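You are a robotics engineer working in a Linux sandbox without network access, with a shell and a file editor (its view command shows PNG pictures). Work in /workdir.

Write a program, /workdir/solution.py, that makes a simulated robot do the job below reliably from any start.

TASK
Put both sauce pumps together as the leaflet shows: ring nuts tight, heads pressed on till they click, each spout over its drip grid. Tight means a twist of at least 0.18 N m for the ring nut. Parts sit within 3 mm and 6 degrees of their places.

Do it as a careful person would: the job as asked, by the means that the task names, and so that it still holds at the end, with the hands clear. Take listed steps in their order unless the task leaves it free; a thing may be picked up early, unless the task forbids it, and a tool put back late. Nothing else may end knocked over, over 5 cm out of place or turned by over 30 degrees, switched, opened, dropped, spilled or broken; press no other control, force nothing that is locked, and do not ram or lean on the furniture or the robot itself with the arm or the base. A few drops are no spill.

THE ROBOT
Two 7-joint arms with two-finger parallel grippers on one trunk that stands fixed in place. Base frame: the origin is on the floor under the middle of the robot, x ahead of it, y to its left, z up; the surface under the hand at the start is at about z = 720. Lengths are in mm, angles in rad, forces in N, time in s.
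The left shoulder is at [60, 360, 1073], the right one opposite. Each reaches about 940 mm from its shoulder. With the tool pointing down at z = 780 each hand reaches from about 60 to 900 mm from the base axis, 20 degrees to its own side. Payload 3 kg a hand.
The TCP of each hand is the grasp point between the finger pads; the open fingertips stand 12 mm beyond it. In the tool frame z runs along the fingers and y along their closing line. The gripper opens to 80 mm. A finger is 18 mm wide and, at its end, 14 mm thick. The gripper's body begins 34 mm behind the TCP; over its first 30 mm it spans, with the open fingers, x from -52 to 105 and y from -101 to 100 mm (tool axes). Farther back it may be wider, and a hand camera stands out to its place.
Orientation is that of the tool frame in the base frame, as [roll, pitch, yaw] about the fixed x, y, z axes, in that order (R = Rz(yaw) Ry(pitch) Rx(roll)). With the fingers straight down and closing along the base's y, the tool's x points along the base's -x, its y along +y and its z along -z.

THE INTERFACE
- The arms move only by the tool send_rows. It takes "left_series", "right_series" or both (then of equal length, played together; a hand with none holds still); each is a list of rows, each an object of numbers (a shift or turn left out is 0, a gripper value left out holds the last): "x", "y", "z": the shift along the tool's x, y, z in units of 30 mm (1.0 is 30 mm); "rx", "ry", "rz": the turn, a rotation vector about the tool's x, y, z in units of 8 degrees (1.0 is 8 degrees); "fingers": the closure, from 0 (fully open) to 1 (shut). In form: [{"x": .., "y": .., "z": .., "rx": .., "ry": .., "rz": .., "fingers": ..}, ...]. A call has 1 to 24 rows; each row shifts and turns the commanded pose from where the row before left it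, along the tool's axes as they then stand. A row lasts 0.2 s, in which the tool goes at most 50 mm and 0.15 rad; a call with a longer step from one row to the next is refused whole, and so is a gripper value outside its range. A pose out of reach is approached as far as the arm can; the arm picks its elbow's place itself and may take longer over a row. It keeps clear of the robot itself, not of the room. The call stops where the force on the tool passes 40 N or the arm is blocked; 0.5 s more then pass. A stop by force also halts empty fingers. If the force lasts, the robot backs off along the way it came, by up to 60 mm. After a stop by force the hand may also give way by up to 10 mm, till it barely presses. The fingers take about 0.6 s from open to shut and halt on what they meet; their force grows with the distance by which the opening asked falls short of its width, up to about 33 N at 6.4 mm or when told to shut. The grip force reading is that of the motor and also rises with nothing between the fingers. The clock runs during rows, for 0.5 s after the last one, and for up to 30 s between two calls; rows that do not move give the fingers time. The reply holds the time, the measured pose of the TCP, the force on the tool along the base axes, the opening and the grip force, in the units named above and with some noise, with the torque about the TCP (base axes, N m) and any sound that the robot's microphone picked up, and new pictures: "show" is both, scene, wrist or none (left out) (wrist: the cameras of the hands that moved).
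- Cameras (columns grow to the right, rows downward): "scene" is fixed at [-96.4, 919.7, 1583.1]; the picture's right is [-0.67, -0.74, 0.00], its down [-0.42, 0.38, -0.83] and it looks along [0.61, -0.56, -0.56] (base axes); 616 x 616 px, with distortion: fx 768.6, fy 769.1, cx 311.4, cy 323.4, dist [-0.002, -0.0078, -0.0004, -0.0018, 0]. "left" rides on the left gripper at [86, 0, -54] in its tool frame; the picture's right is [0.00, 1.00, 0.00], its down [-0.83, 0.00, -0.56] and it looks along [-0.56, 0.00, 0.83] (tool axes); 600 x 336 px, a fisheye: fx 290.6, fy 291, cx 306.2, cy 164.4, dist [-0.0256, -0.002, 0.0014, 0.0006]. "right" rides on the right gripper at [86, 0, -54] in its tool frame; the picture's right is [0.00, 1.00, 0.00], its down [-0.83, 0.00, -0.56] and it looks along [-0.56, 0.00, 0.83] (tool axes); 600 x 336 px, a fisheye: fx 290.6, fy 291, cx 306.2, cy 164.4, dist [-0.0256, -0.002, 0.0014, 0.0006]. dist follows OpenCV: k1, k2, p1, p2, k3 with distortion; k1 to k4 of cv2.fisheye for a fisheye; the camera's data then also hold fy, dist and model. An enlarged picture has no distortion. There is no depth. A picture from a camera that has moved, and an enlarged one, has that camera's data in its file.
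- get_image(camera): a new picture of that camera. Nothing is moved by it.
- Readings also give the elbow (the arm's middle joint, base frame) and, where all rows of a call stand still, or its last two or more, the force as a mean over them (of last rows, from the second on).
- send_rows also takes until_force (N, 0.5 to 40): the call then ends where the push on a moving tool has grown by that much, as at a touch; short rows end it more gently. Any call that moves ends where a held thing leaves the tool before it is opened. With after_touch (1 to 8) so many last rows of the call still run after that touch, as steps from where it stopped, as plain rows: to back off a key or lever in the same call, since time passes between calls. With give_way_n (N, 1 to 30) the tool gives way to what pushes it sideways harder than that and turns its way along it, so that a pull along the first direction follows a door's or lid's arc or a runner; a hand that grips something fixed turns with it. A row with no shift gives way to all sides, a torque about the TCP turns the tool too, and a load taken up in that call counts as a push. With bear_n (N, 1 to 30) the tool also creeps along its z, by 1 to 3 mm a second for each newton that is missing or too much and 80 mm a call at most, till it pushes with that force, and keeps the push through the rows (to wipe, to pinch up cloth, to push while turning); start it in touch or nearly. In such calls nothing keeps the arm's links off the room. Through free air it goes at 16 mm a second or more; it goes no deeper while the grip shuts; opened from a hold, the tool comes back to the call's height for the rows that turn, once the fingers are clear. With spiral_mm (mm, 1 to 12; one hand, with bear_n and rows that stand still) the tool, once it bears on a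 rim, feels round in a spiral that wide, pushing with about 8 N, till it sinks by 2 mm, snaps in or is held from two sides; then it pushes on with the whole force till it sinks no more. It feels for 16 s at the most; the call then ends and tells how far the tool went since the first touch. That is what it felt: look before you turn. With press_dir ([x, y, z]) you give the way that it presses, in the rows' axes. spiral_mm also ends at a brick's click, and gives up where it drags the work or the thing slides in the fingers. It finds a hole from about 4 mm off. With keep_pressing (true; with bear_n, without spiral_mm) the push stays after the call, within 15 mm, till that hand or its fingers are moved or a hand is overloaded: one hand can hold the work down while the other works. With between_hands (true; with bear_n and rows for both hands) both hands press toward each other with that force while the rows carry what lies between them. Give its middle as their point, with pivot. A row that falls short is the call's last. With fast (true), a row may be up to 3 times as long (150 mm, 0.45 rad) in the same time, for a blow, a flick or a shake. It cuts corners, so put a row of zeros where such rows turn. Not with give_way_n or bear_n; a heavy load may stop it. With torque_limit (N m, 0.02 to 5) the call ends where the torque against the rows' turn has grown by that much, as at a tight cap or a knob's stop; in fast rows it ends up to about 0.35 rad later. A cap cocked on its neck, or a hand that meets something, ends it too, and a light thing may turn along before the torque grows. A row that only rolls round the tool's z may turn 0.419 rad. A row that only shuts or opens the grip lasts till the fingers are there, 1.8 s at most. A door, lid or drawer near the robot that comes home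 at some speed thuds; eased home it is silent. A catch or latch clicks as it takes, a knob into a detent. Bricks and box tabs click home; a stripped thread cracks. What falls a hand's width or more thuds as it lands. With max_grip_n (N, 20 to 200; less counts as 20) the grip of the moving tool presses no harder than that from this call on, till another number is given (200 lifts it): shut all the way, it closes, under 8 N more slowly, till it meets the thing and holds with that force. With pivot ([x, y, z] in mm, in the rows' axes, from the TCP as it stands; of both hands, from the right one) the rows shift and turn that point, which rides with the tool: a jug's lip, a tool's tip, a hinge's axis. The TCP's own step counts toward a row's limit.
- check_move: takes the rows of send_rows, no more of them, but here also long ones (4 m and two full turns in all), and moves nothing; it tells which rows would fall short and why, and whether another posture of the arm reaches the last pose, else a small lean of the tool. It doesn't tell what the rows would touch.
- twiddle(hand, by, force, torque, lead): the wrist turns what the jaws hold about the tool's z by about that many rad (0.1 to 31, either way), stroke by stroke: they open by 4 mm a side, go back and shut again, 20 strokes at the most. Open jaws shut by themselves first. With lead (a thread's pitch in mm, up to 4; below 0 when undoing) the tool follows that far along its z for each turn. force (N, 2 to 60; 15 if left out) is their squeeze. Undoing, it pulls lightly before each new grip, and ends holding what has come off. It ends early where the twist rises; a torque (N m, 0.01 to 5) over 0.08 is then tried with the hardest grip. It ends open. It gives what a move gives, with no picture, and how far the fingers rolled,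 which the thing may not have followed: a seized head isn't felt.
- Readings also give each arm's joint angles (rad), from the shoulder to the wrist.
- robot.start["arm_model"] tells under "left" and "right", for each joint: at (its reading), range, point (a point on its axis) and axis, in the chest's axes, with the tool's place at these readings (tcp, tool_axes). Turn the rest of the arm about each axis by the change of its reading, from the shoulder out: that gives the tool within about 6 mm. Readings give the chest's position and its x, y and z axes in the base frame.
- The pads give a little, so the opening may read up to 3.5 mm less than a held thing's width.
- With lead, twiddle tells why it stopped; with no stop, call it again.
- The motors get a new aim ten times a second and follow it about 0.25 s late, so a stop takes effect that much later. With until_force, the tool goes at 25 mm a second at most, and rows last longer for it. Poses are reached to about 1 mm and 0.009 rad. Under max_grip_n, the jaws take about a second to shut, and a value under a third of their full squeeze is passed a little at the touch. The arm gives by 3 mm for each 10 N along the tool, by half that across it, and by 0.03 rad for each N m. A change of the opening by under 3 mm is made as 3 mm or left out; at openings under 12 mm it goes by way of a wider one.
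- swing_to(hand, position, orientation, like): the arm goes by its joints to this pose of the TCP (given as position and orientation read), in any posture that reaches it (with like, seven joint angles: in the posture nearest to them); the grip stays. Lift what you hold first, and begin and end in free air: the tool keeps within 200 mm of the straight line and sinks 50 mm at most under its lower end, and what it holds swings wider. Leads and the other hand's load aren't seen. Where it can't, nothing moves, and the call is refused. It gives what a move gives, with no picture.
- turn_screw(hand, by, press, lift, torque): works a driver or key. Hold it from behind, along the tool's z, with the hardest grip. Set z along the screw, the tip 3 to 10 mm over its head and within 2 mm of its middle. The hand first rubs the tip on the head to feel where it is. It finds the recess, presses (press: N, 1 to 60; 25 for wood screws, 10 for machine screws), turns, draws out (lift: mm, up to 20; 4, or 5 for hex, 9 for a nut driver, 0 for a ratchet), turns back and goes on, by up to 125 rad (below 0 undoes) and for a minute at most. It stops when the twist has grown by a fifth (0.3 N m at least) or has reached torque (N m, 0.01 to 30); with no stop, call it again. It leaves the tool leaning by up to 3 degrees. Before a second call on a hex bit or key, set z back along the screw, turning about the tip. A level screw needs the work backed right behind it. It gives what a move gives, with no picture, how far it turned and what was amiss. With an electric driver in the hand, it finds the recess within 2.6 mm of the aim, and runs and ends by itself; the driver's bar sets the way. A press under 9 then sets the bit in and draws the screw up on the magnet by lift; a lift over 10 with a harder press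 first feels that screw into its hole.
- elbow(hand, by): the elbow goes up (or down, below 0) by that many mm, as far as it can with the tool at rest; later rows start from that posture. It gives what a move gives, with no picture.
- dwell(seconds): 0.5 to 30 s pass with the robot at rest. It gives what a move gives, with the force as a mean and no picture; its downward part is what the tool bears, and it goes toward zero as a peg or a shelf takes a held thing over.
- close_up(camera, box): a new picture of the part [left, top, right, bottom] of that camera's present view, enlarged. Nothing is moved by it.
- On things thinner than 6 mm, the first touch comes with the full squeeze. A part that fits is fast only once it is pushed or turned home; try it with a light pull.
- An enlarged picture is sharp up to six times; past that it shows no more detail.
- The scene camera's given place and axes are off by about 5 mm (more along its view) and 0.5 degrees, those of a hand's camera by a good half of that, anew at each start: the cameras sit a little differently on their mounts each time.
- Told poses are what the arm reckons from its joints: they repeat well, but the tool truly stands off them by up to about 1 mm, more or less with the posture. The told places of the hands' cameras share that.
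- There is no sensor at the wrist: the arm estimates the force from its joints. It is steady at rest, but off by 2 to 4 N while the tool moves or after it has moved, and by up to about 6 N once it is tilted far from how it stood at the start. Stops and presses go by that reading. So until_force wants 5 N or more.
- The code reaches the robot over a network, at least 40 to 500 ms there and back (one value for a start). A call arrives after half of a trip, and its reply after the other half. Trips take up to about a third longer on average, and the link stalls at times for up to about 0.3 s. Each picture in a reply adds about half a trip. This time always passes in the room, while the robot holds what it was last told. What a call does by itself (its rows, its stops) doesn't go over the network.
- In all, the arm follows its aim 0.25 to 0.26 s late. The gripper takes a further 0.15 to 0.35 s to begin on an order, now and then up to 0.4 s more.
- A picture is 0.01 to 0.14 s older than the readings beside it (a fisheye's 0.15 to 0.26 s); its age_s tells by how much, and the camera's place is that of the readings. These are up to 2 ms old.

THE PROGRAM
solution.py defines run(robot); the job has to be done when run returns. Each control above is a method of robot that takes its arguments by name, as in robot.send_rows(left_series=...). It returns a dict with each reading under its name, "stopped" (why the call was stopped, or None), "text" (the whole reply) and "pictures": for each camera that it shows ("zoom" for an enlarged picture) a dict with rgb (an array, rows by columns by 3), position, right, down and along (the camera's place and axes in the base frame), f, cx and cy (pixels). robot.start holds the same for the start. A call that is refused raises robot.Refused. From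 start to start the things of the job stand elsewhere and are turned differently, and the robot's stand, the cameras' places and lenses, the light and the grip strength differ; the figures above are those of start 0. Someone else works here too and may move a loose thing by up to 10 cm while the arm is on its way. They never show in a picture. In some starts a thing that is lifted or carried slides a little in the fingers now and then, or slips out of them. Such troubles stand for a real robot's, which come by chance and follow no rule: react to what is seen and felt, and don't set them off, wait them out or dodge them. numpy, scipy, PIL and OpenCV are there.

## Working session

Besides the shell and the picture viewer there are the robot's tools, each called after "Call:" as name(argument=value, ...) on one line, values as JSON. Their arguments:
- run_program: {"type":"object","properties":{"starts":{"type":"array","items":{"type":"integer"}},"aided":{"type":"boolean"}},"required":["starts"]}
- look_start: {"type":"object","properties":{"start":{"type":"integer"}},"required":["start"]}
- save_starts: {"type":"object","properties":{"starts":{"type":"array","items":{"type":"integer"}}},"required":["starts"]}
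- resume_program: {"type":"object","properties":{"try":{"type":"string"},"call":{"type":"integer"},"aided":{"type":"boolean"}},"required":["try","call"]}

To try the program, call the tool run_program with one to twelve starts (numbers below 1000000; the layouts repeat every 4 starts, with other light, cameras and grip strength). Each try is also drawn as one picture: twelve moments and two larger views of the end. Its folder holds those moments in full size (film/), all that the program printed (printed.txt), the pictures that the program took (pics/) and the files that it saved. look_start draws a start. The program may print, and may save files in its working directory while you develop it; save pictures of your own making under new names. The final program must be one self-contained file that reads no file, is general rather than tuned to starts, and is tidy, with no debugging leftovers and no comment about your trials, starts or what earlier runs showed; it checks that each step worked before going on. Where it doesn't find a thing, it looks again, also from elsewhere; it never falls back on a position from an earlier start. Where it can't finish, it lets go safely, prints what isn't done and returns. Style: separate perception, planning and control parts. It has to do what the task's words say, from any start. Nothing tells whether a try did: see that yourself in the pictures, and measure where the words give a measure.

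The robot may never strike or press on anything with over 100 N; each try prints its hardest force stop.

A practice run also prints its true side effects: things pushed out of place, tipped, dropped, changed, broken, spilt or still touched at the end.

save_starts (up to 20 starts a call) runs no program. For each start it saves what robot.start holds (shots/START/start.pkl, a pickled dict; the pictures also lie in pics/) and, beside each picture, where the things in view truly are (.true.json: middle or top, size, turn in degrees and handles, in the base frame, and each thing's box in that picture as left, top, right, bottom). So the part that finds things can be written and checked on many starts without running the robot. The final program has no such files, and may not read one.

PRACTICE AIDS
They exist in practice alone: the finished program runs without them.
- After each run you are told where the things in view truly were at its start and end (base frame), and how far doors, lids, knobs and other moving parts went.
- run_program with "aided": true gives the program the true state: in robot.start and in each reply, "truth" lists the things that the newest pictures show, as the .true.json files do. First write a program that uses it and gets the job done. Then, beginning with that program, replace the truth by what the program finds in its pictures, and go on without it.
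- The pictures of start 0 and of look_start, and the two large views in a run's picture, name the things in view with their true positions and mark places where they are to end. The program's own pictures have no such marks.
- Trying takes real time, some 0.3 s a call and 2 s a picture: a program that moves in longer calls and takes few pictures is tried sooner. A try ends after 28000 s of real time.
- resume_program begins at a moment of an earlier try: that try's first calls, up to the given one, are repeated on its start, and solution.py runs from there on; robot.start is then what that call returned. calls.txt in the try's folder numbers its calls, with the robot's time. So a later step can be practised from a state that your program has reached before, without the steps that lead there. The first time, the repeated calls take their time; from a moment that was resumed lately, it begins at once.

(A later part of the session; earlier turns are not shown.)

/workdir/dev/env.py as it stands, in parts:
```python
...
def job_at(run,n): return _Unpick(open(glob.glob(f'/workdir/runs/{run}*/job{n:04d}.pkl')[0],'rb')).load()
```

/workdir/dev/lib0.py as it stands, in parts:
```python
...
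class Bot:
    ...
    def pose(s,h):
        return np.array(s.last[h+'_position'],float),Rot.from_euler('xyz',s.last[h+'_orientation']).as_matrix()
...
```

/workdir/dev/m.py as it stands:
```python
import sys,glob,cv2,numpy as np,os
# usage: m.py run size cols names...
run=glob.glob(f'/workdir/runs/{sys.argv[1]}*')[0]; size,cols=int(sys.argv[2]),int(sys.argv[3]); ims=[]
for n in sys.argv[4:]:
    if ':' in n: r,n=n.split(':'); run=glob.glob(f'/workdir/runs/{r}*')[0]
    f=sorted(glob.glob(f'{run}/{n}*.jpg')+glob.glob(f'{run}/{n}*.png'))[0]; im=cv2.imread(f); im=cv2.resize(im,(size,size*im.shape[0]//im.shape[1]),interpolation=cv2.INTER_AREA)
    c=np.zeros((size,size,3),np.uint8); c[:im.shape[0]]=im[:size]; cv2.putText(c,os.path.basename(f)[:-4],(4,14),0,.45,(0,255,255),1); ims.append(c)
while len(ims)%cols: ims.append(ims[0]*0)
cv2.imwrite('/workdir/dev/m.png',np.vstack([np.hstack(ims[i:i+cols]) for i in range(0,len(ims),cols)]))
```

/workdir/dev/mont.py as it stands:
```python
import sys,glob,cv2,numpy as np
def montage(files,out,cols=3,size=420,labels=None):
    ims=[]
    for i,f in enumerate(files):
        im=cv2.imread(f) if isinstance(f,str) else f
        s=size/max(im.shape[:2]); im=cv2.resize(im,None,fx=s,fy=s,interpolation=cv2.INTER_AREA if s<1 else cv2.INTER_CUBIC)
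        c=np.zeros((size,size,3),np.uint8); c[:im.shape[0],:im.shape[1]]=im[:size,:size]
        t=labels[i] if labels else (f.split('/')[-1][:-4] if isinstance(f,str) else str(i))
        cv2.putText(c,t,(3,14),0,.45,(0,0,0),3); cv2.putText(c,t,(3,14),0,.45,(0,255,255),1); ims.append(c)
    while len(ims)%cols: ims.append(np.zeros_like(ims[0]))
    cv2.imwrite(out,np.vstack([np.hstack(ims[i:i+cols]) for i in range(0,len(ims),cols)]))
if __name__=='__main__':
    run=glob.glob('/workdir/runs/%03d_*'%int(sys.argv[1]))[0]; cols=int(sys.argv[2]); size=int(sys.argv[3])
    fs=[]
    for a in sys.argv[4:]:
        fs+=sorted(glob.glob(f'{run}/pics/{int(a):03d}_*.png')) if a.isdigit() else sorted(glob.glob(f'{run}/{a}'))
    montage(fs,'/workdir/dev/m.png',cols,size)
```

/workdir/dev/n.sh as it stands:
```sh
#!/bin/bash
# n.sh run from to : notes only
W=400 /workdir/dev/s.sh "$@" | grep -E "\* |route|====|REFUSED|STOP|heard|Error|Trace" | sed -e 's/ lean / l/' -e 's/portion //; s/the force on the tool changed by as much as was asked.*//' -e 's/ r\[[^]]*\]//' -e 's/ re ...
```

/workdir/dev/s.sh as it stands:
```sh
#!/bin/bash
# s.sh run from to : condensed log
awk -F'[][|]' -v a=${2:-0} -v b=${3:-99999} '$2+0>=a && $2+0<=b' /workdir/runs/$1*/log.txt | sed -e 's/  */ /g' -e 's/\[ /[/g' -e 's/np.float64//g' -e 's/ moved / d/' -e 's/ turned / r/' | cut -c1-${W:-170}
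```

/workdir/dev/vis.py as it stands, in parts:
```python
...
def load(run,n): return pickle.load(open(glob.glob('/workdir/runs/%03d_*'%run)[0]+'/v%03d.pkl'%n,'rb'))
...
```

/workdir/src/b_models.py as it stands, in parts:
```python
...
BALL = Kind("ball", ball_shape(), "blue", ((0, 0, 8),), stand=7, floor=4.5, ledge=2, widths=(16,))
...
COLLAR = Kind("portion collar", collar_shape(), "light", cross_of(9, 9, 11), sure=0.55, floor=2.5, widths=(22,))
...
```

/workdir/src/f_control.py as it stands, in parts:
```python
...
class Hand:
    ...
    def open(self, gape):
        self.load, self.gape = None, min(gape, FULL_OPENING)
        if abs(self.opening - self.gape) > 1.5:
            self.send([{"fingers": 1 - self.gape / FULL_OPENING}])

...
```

```bash
cd /workdir && grep -m1 "out of reach" runs/020_start25/log.txt | cut -c100-500; grep -h "out of reach" runs/0*/log.txt | sed -e 's/.*out of reach/out of reach/' | cut -c1-170 | sed -e 's/[0-9.]\+ mm/N mm/g; s/row [0-9]*/row/g' | cut -c1-120 | sort | uniq -c | sort -rn | head; python3 - <<'E'
import pickle,numpy as np
s=pickle.load(open('/workdir/shots/0/start.pkl','rb'))
for side in ('left','right'):
    m=s['arm_model'][side]; print(side,np.round(m['range'],2).tolist())
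E
python3 dev/m.py 020_start21 400 3 o0293_4 o0297_5 020_start25:o0289_3 020_start22:o0120 o0130 o0140 2>&1 | tail -1; W=140 dev/n.sh 020_start22 95 218
```

```text
t of reach, approached as far as the arm can: row 2 (row 2: joint 6 at its end (1 is at the shoulder); short by 8.0 mm and 0.0 rad) 
     36 out of reach, approached as far as the arm can: row (row: joint 6 at its end (1 is at the shoulder); short by N mm and 0
      5 out of reach, approached as far as the arm can: row (row: joint 2, 7 at its end (1 is at the shoulder); short by N mm an
left [[-2.86, 2.86], [-1.73, 1.73], [-2.86, 2.86], [0.1, 3.04], [-2.86, 2.86], [-0.58, 3.12], [-3.65, 2.08]]
right [[-2.86, 2.86], [-1.73, 1.73], [-2.86, 2.86], [0.1, 3.04], [-2.86, 2.86], [-0.58, 3.12], [-3.65, 2.08]]
IndexError: list index out of range
[98|125] * in hand drip grid 0.53 at [746.6 145.5 746.3] d[-0. 0. -0.1] l0.2 o0098_7
[98|125] * guide station 0.88 at [816.3 187.1 722.7] d[-0.7 -0.1 -0.4] l0.0 o0098_8 exposure 0.09
[101|129] * lowered drip grid False short -0.3 [-1.8 -2. 0.7]
[106|134] * datum station 0.94 at [816.6 186.4 722.3] d[0.2 -0.8 -0.8] l0.0 o0106_9
[106|134] * review drip grid 0.73 at [743.3 141.4 727.9] d[-2.6 -3.3 -2.4] l2.2 o0106_0
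[106|134] * offset [-3. -2.8 -2.4] across 4.6 along 1.2 yaw 0.1 l2.2
[112|142] * datum station 0.93 at [818. 185.8 723.8] d[1.7 -1.4 0.7] l0.0 o0112_1
[112|142] * review drip grid 0.84 at [747.5 144.2 731.8] d[0.1 0.1 -0. ] l0.7 o0112_2
[112|142] * offset [0. -0. -0.1] across 0.1 along 0.1 yaw 0.7 l0.7
[112|142] ==== checkpoint 2 call 112
[112|142] route lid left cost 3.2 tilt 25 yaw -34->-44 to [859. 236. 808.]
[117|151] * confirm lid 0.87 at [889.4 415.2 723.1] d[-0.4 -0.8 0. ] l0.0 o0117_3
[122|156] * confirm lid 0.88 at [889.8 415.4 723.1] d[0.3 0.1 0. ] l0.0 o0122_4
[133|168] * in hand lid 0.74 at [858.8 235.1 886.7] d[-0.4 -0.6 1.7] l0.1 o0133_5
[133|168] * guide station 0.60 at [815.1 188.1 724.5] d[-1.2 1. 1.4] l0.0 o0133_6 exposure 0.40
[137|171] * in hand lid 0.84 at [858.1 236.7 853.1] d[-0. 0.2 -0.1] l0.2 o0137_7
[137|171] * guide station 0.49 at [813.6 188.5 724.3] d[-1.5 0.4 1.2] l0.0 o0137_8 exposure 0.32
[140|173] * in hand lid 0.85 at [856.1 237.6 822.7] d[-0.3 -0. 0.4] l0.2 o0140_9
[140|173] * guide station 0.52 at [812.7 188.7 722.8] d[-0.9 0.2 -0.2] l0.0 o0140_0 exposure 0.36
[144|177] send_ l 15 {'until_force': 7.0} [856.2 238.9 841.4] F [-1.7 -1.9 0.8] M [0.08 -0.14 0.53] w 41.3 STOP:stopped in row 6 (left hand)
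[144|177] * lowered lid True short 8.2 [-1.7 -1.9 0.8]
[146|195] send_ l 11 {'until_force': 7.0} [855.3 237.4 839.1] F [1.6 -0.8 -0.4] M [0.03 0.08 0.39] w 41.0 STOP:stopped in row 3 (left hand):
[146|195] * lowered lid True short 5.9 [1.6 -0.8 -0.4]
[146|195] * SETBACK the lid does not go to its place
[153|203] * in hand lid 0.75 at [887.6 416. 747.7] d[-2.5 0.8 -0.4] l4.3 o0153_1
[155|206] send_ l 11 {'until_force': 7.0} [891.3 415. 750.1] F [-0.7 -2.5 1. ] M [0.24 0.04 0.34] w 41.0 STOP:stopped in row 10 (left hand):
[159|209] * confirm lid 0.88 at [891.1 414.5 723.1] d[1.3 -0.8 0. ] l0.0 o0159_2
[159|209] route lid left cost 3.8 tilt 20 yaw 37->26 to [855. 237. 808.]
[165|221] * confirm lid 0.90 at [891.1 415.6 723.1] d[0. 1.1 0. ] l0.0 o0165_3
[169|224] * confirm lid 0.89 at [890.9 415.3 723.1] d[-0.2 -0.3 0. ] l0.0 o0169_4
[179|235] * in hand lid 0.75 at [855.6 236.7 885.5] d[-0. -0.1 1. ] l0.6 o0179_5
[179|235] * guide station 0.57 at [811.4 189.4 723.8] d[-1.1 1.2 0.7] l0.0 o0179_6 exposure 0.37
[183|238] * in hand lid 0.75 at [853.5 237.7 853.8] d[-0.6 -0. 0.5] l0.2 o0183_7
[183|238] * guide station 0.49 at [811.2 189.5 723.8] d[-0.2 0.2 0.7] l0.0 o0183_8 exposure 0.37
[186|240] * in hand lid 0.80 at [853.2 238.9 823.1] d[-0.3 -0.1 0.1] l0.8 o0186_9
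[186|240] * guide station 0.40 at [811.6 189.4 723.6] d[0.4 -0.1 0.5] l0.0 o0186_0 exposure 0.31
[188|243] send_ l 15 {'until_force': 7.0} [852.1 236.6 840.6] F [-1.8 -2.1 1.2] M [0.07 -0.07 0.41] w 41.3 STOP:stopped in row 7 (left hand)
[188|243] * lowered lid True short 8.0 [-1.8 -2.1 1.2]
[190|262] send_ l 13 {'until_force': 7.0} [851.3 236.9 839.4] F [-0.4 -1.7 -0.8] M [0.04 0.06 0.11] w 41.3 STOP:stopped in row 7 (left hand)
[190|262] * lowered lid True short 6.8 [-0.4 -1.7 -0.8]
[190|262] * SETBACK the lid does not go to its place
[197|271] * in hand lid 0.66 at [890.2 415.7 747.8] d[-1. 1. -0.] l2.8 o0197_1
[200|275] send_ l 10 {'until_force': 7.0} [888.4 411.6 748.5] F [-1.7 -1.5 2. ] M [0. -0.03 0.36] w 41.3 STOP:stopped in row 10 (left hand):
[205|279] * confirm lid 0.90 at [890.9 414.2 723.1] d[0. -1.1 0. ] l0.0 o0205_2
[205|279] route lid left cost 5.2 tilt 20 yaw -24->56 to [854. 238. 808.]
[211|290] * confirm lid 0.87 at [891.2 413.5 723.1] d[0.3 -0.7 0. ] l0.0 o0211_3
[215|294] * confirm lid -0.02 at [888. 414.5 723.1] d[-3.2 1. 0. ] l0.0 o0215_4
[215|294] * SETBACK the lid is not where it was
[216|295] * SETBACK the right camera has no way to look at a part
[216|295] * SETBACK the right camera has no way to look at a part
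[216|295] * SETBACK the right camera has no way to look at a part
[216|295] * SETBACK the right camera has no way to look at a part
[216|295] * SETBACK the right camera has no way to look at a part
```

```bash
cd /workdir && W=140 dev/n.sh 020_start22 0 95 | grep -E "station|survey"; python3 dev/m.py 020_start22 500 3 o0133_6 o0137_8 o0140_0 o0179_6 020_start21:o0293_4 o0297_5
```

```text
[34|37] * survey [] 723.0977076732302
[52|78] * guide station 0.93 at [818.8 187.2 723.6] d[-0.9 0. 0.5] l0.0 o0052_4 exposure 0.47
[56|81] * guide station 0.89 at [818.5 187.2 724.3] d[-0.3 0. 1.2] l0.0 o0056_6 exposure 0.43
[60|84] * guide station 0.73 at [820. 187.6 723.1] d[1.4 0.4 0. ] l0.0 o0060_8 exposure 0.32
[70|94] * datum station 0.91 at [818.8 187.4 724.1] d[-1.2 -0.2 1. ] l0.0 o0070_9
[90|119] * guide station 0.76 at [818.6 187.1 723.9] d[-1.3 -0.5 0.8] l0.0 o0090_4 exposure 0.34
[94|122] * guide station 0.95 at [817. 187.2 723.7] d[-1.6 0.1 0.6] l0.0 o0094_6 exposure 0.23
```

View /workdir/dev/m.png

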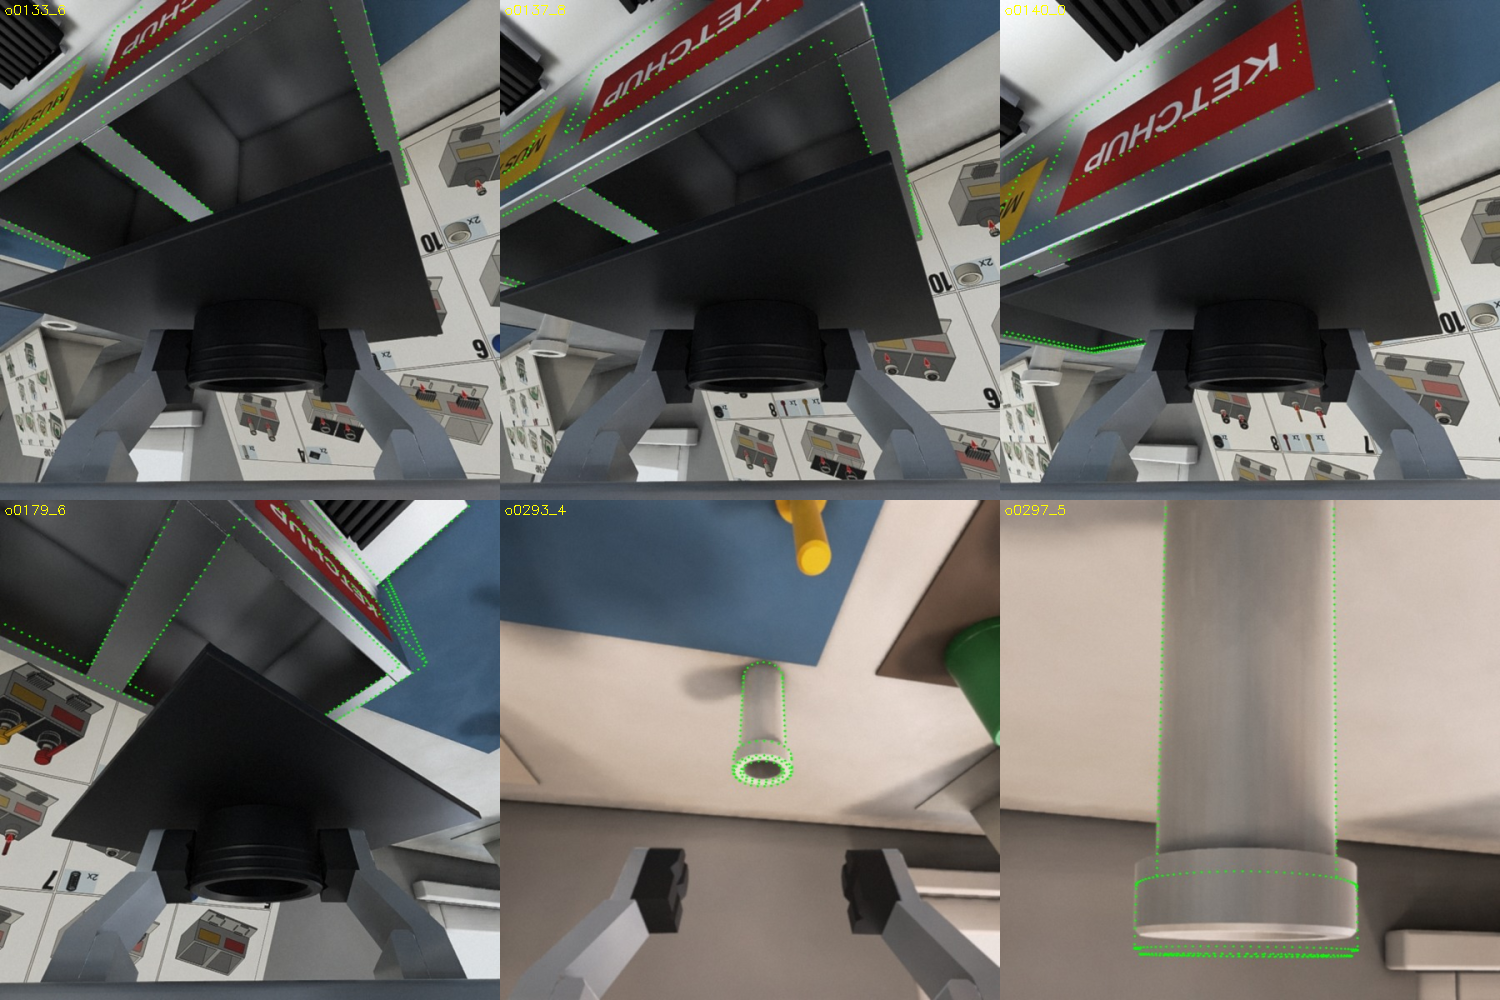

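```bash
cd /workdir && n=$(grep -m1 "SETBACK" runs/020_start26/log.txt | awk -F'[][|]' '{print $2}'); W=190 dev/s.sh 020_start26 $((n-14)) $((n+1)) | cut -c1-190 | grep -v "in hand"; grep -E "collar" runs/020_start26/log.txt | sed -e 's/  */ /g' -e 's/ turned \[[^]]*\]//' | cut -c1-130 | head -24; grep -B2 -A12 "slipped" runs/020_start24/log.txt | sed -e 's/  */ /g' -e 's/ turned \[[^]]*\]//'| cut -c1-200
```

```text
[180|219] * confirm lid 0.87 at [879. -41.2 722.7] d[-0.4 -0.6 0. ] r[0. 0. 0.] lean 0.0 o0180_6
[181|220] send_ r 1 [872. -43. 779.] F [1.1 -0.9 3.7] M [-0.01 0.25 0.48] w 51.8 
[182|222] send_ r 8 {'until_force': 7.0} [871.8 -42.8 749. ] F [0.7 -0.4 3.4] M [-0.25 0.28 0.41] w 51.8 
[183|222] send_ r 1 [872.7 -43.2 749.8] F [0.9 -0.3 4.3] M [-0.21 0.42 0.42] w 51.8 
[184|224] send_ r 1 {'max_grip_n': 200, 'fingers': 1.0} [873. -43.2 750.2] F [-2. -0.9 7.8] M [0.01 0.51 0.54] w 41.1 
[185|225] send_ r 2 [873.8 -43.3 780.2] F [-0.2 -0.9 0.4] M [0.01 0.27 0.23] w 41.1 
[186|227] send_ r 6 [874.3 -42.7 931.4] F [-0.7 -1. 0.8] M [-0.03 0.34 0.19] w 41.1 
[186|227] REFUSED swing_to it found no way there; nothing moved
[187|230] send_ r 22 [759.8 -98.2 932.7] F [1.3 3.4 0.2] M [-0.3 0.09 0.49] w 41.1 right hand out of reach, approached as far as the arm can: row 10 (row 10: joint 2, 7 at its end (1 is at t
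[188|230] send_ r 13 [758.7 -97.8 932.2] F [1.6 3.9 0.2] M [-0.37 0.12 0.31] w 41.1 right hand out of reach, approached as far as the arm can: row 1 (row 1: joint 2, 7 at its end (1 is at th
[192|233] send_ r 13 [757.3 -98.7 931.6] F [2.1 3.3 -0.5] M [-0.29 0.27 0.36] w 41.1 right hand out of reach, approached as far as the arm can: row 1 (row 1: joint 2, 7 at its end (1 is at t
[193|234] send_ r 13 [755.4 -98.5 931.3] F [2.3 3.4 -0.7] M [-0.18 0.26 0.34] w 41.1 right hand out of reach, approached as far as the arm can: row 1 (row 1: joint 2, 7 at its end (1 is at t
[194|234] send_ r 13 [754.5 -98.6 930.1] F [2.7 3. 0.1] M [-0.09 0.17 0.46] w 41.1 right hand out of reach, approached as far as the arm can: row 1 (row 1: joint 2, 7 at its end (1 is at the
[194|234] * SETBACK the right hand does not get where it is sent
[195|243] swing r 0 [586.7 -176.9 930.6] F [-1.2 -2.5 1. ] M [0.36 0.02 0.18] w 41.1 [1.5 0.4 -1.2 2.4 -1.2 0.3 -1.1]
[349|419] route portion collar left cost 0.5 tilt -0 yaw -30->-30 to [584. 96. 723.]
[355|431] * confirm portion collar 0.60 at [588.9 190.4 722.7] moved [ 0.7 -0.9 0. ] lean 0.0 o0355_9
[360|435] * confirm portion collar 0.33 at [585.5 191.5 722.7] moved [-3.4 1.1 0. ] lean 0.0 o0360_0
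[360|435] * SETBACK the portion collar is not where it was
[365|440] * sighting portion collar 0.55 at [610.7 155.5 722.7] moved [0. 0. 0.] lean 0.0 o0365_1
[365|440] * sighting portion collar 0.16 at [597.4 167.5 722.7] moved [0. 0. 0.] lean 0.0 o0365_2
[365|440] * sighting portion collar 0.13 at [557.9 183.8 722.7] moved [0. 0. 0.] lean 0.0 o0365_3
[365|440] * sighting portion collar 0.10 at [557.7 299.7 722.7] moved [0. 0. 0.] lean 0.0 o0365_4
[365|440] * sighting portion collar 0.10 at [557.7 262.5 722.7] moved [0. 0. 0.] lean 0.0 o0365_5
[365|440] * sighting portion collar 0.10 at [549.7 60.5 722.7] moved [0. 0. 0.] lean 0.0 o0365_6
[834|1102] route portion collar left cost 0.9 tilt 15 yaw -20->-34 to [860. 237. 855.]
[838|1107] * confirm portion collar 0.54 at [612.9 155.3 722.7] moved [ 2.1 -0.3 0. ] lean 0.0 o0838_8
[843|1114] * confirm portion collar 0.25 at [609.9 157. 722.7] moved [-3. 1.7 0. ] lean 0.0 o0843_9
[843|1114] * SETBACK the portion collar is not where it was
[848|1119] * sighting portion collar 0.59 at [610.5 156.3 722.7] moved [0. 0. 0.] lean 0.0 o0848_0
[848|1119] * sighting portion collar 0.58 at [586.8 191.6 722.7] moved [0. 0. 0.] lean 0.0 o0848_1
[848|1119] * sighting portion collar 0.14 at [594.9 169.6 722.7] moved [0. 0. 0.] lean 0.0 o0848_2
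[848|1119] * sighting portion collar 0.11 at [556.4 70.3 722.7] moved [0. 0. 0.] lean 0.0 o0848_3
[848|1119] * sighting portion collar 0.11 at [553.4 48.7 722.7] moved [0. 0. 0.] lean 0.0 o0848_4
[848|1119] * sighting portion collar 0.09 at [557.8 270.1 722.7] moved [0. 0. 0.] lean 0.0 o0848_5
[848|1119] route portion collar left cost 0.9 tilt 15 yaw -20->-34 to [860. 237. 855.]
[851|1123] * confirm portion collar 0.54 at [612. 154.6 722.7] moved [ 1.5 -1.7 0. ] lean 0.0 o0851_6
[855|1126] * confirm portion collar 0.34 at [608.5 156.9 722.7] moved [-3.4 2.3 0. ] lean 0.0 o0855_7
[855|1126] * SETBACK the portion collar is not where it was
[193|293] send_ r 1 {'max_grip_n': 200, 'fingers': 1.0} [860.9 -34.8 749.4] F [ 1.2 -1.1 -0.3] M [ 0.04 0.05 -0.02] w 41.1 
[194|294] send_ r 1 [860.3 -34.5 778.5] F [ 2.1 -0.9 0.7] M [-0.02 0.2 0.1 ] w 32.0 
[194|294] * SETBACK the lid slipped out of the fingers
[195|296] send_ r 1 {'fingers': np.float64(0.36)} [861.3 -34.7 779.5] F [ 0.5 -1.4 0.2] M [-0.02 0.01 0.05] w 51.1 
[196|297] send_ r 3 [861.6 -35.1 869.2] F [ 1.8 -1.2 1. ] M [ 0.12 0.16 -0.04] w 51.1 
[197|300] send_ r 7 [ 754.8 -123.7 992.2] F [ 1. 0. -1.4] M [ 0.02 0.09 -0.09] w 51.1 
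[199|301] * sighting lid 0.87 at [867.7 -29.5 723. ] moved [0. 0. 0.] lean 0.0 o0199_9
[199|301] route lid right cost 10.7 tilt 35 yaw 43->53 to [799. 127. 808.]
[200|304] send_ r 5 [825.6 -64.5 901.8] F [ 0.4 -0.2 2.8] M [-0.07 0.03 -0.26] w 51.1 
[203|306] * confirm lid 0.88 at [866.5 -29.8 723. ] moved [-1.2 -0.2 0. ] lean 0.0 o0203_0
[204|308] send_ r 5 [861.8 -34.7 789.3] F [ 1.9 -1.5 -0.6] M [0.15 0.14 0.09] w 51.1 
[206|309] * confirm lid 0.80 at [866.2 -28.7 723. ] moved [-0.2 1. 0. ] lean 0.0 o0206_1
[207|311] send_ r 1 [860.8 -33.3 779.2] F [ 0.3 -0.5 0.9] M [0.05 0.05 0.07] w 51.1 
[208|313] send_ r 8 {'until_force': 7.0} [861.1 -33.6 749.6] F [ 1. -2.5 0.3] M [0.23 0.07 0.06] w 51.1 
[209|315] send_ r 1 {'max_grip_n': 200, 'fingers': 1.0} [861. -33.2 749.8] F [ 1.2 -1.9 0.6] M [ 0.14 0.04 -0.01] w 41.1 
```

```bash
cd /workdir && grep survey runs/020_start26/log.txt; ls runs/020_start26 | grep "^p00[0-3]" | tr '\n' ' '; cd dev; python3 - <<'E'
from env import *
import glob
f=sorted(glob.glob('/workdir/runs/020_start26/job*.pkl'))
for g in (f[0],f[3],f[5]):
    job=job_at('020_start26',int(g[-8:-4])); print(g[-8:-4],[(p.kind.name[-6:],p.pose.p[:2].round().tolist()) for p in job.bench.scene.parts if p.kind in (COLLAR,BALL)])
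E
cd ..; f=($(ls runs/020_start26 | grep "^p00[0-3]" | sed 's/_zoom.jpg//')); python3 dev/m.py 020_start26 420 3 ${f[0]} ${f[1]} ${f[3]} o0355_9 o0360_0 o0843_9
```

```text
[36|37] * survey [] 722.6926136992231
p0005_zoom.jpg p0008_zoom.jpg p0012_zoom.jpg p0017_zoom.jpg p0020_zoom.jpg p0024_zoom.jpg p0028_zoom.jpg p0032_zoom.jpg p0036_zoom.jpg 0036 [('ball', [588.0, 192.0]), ('ball', [613.0, 155.0]), ('collar', [779.0, 5.0]), ('collar', [588.0, 191.0])]
0142 [('ball', [588.0, 192.0]), ('ball', [613.0, 155.0]), ('collar', [779.0, 5.0]), ('collar', [588.0, 191.0])]
0277 [('ball', [588.0, 192.0]), ('ball', [613.0, 155.0]), ('collar', [779.0, 5.0]), ('collar', [588.0, 191.0])]
```

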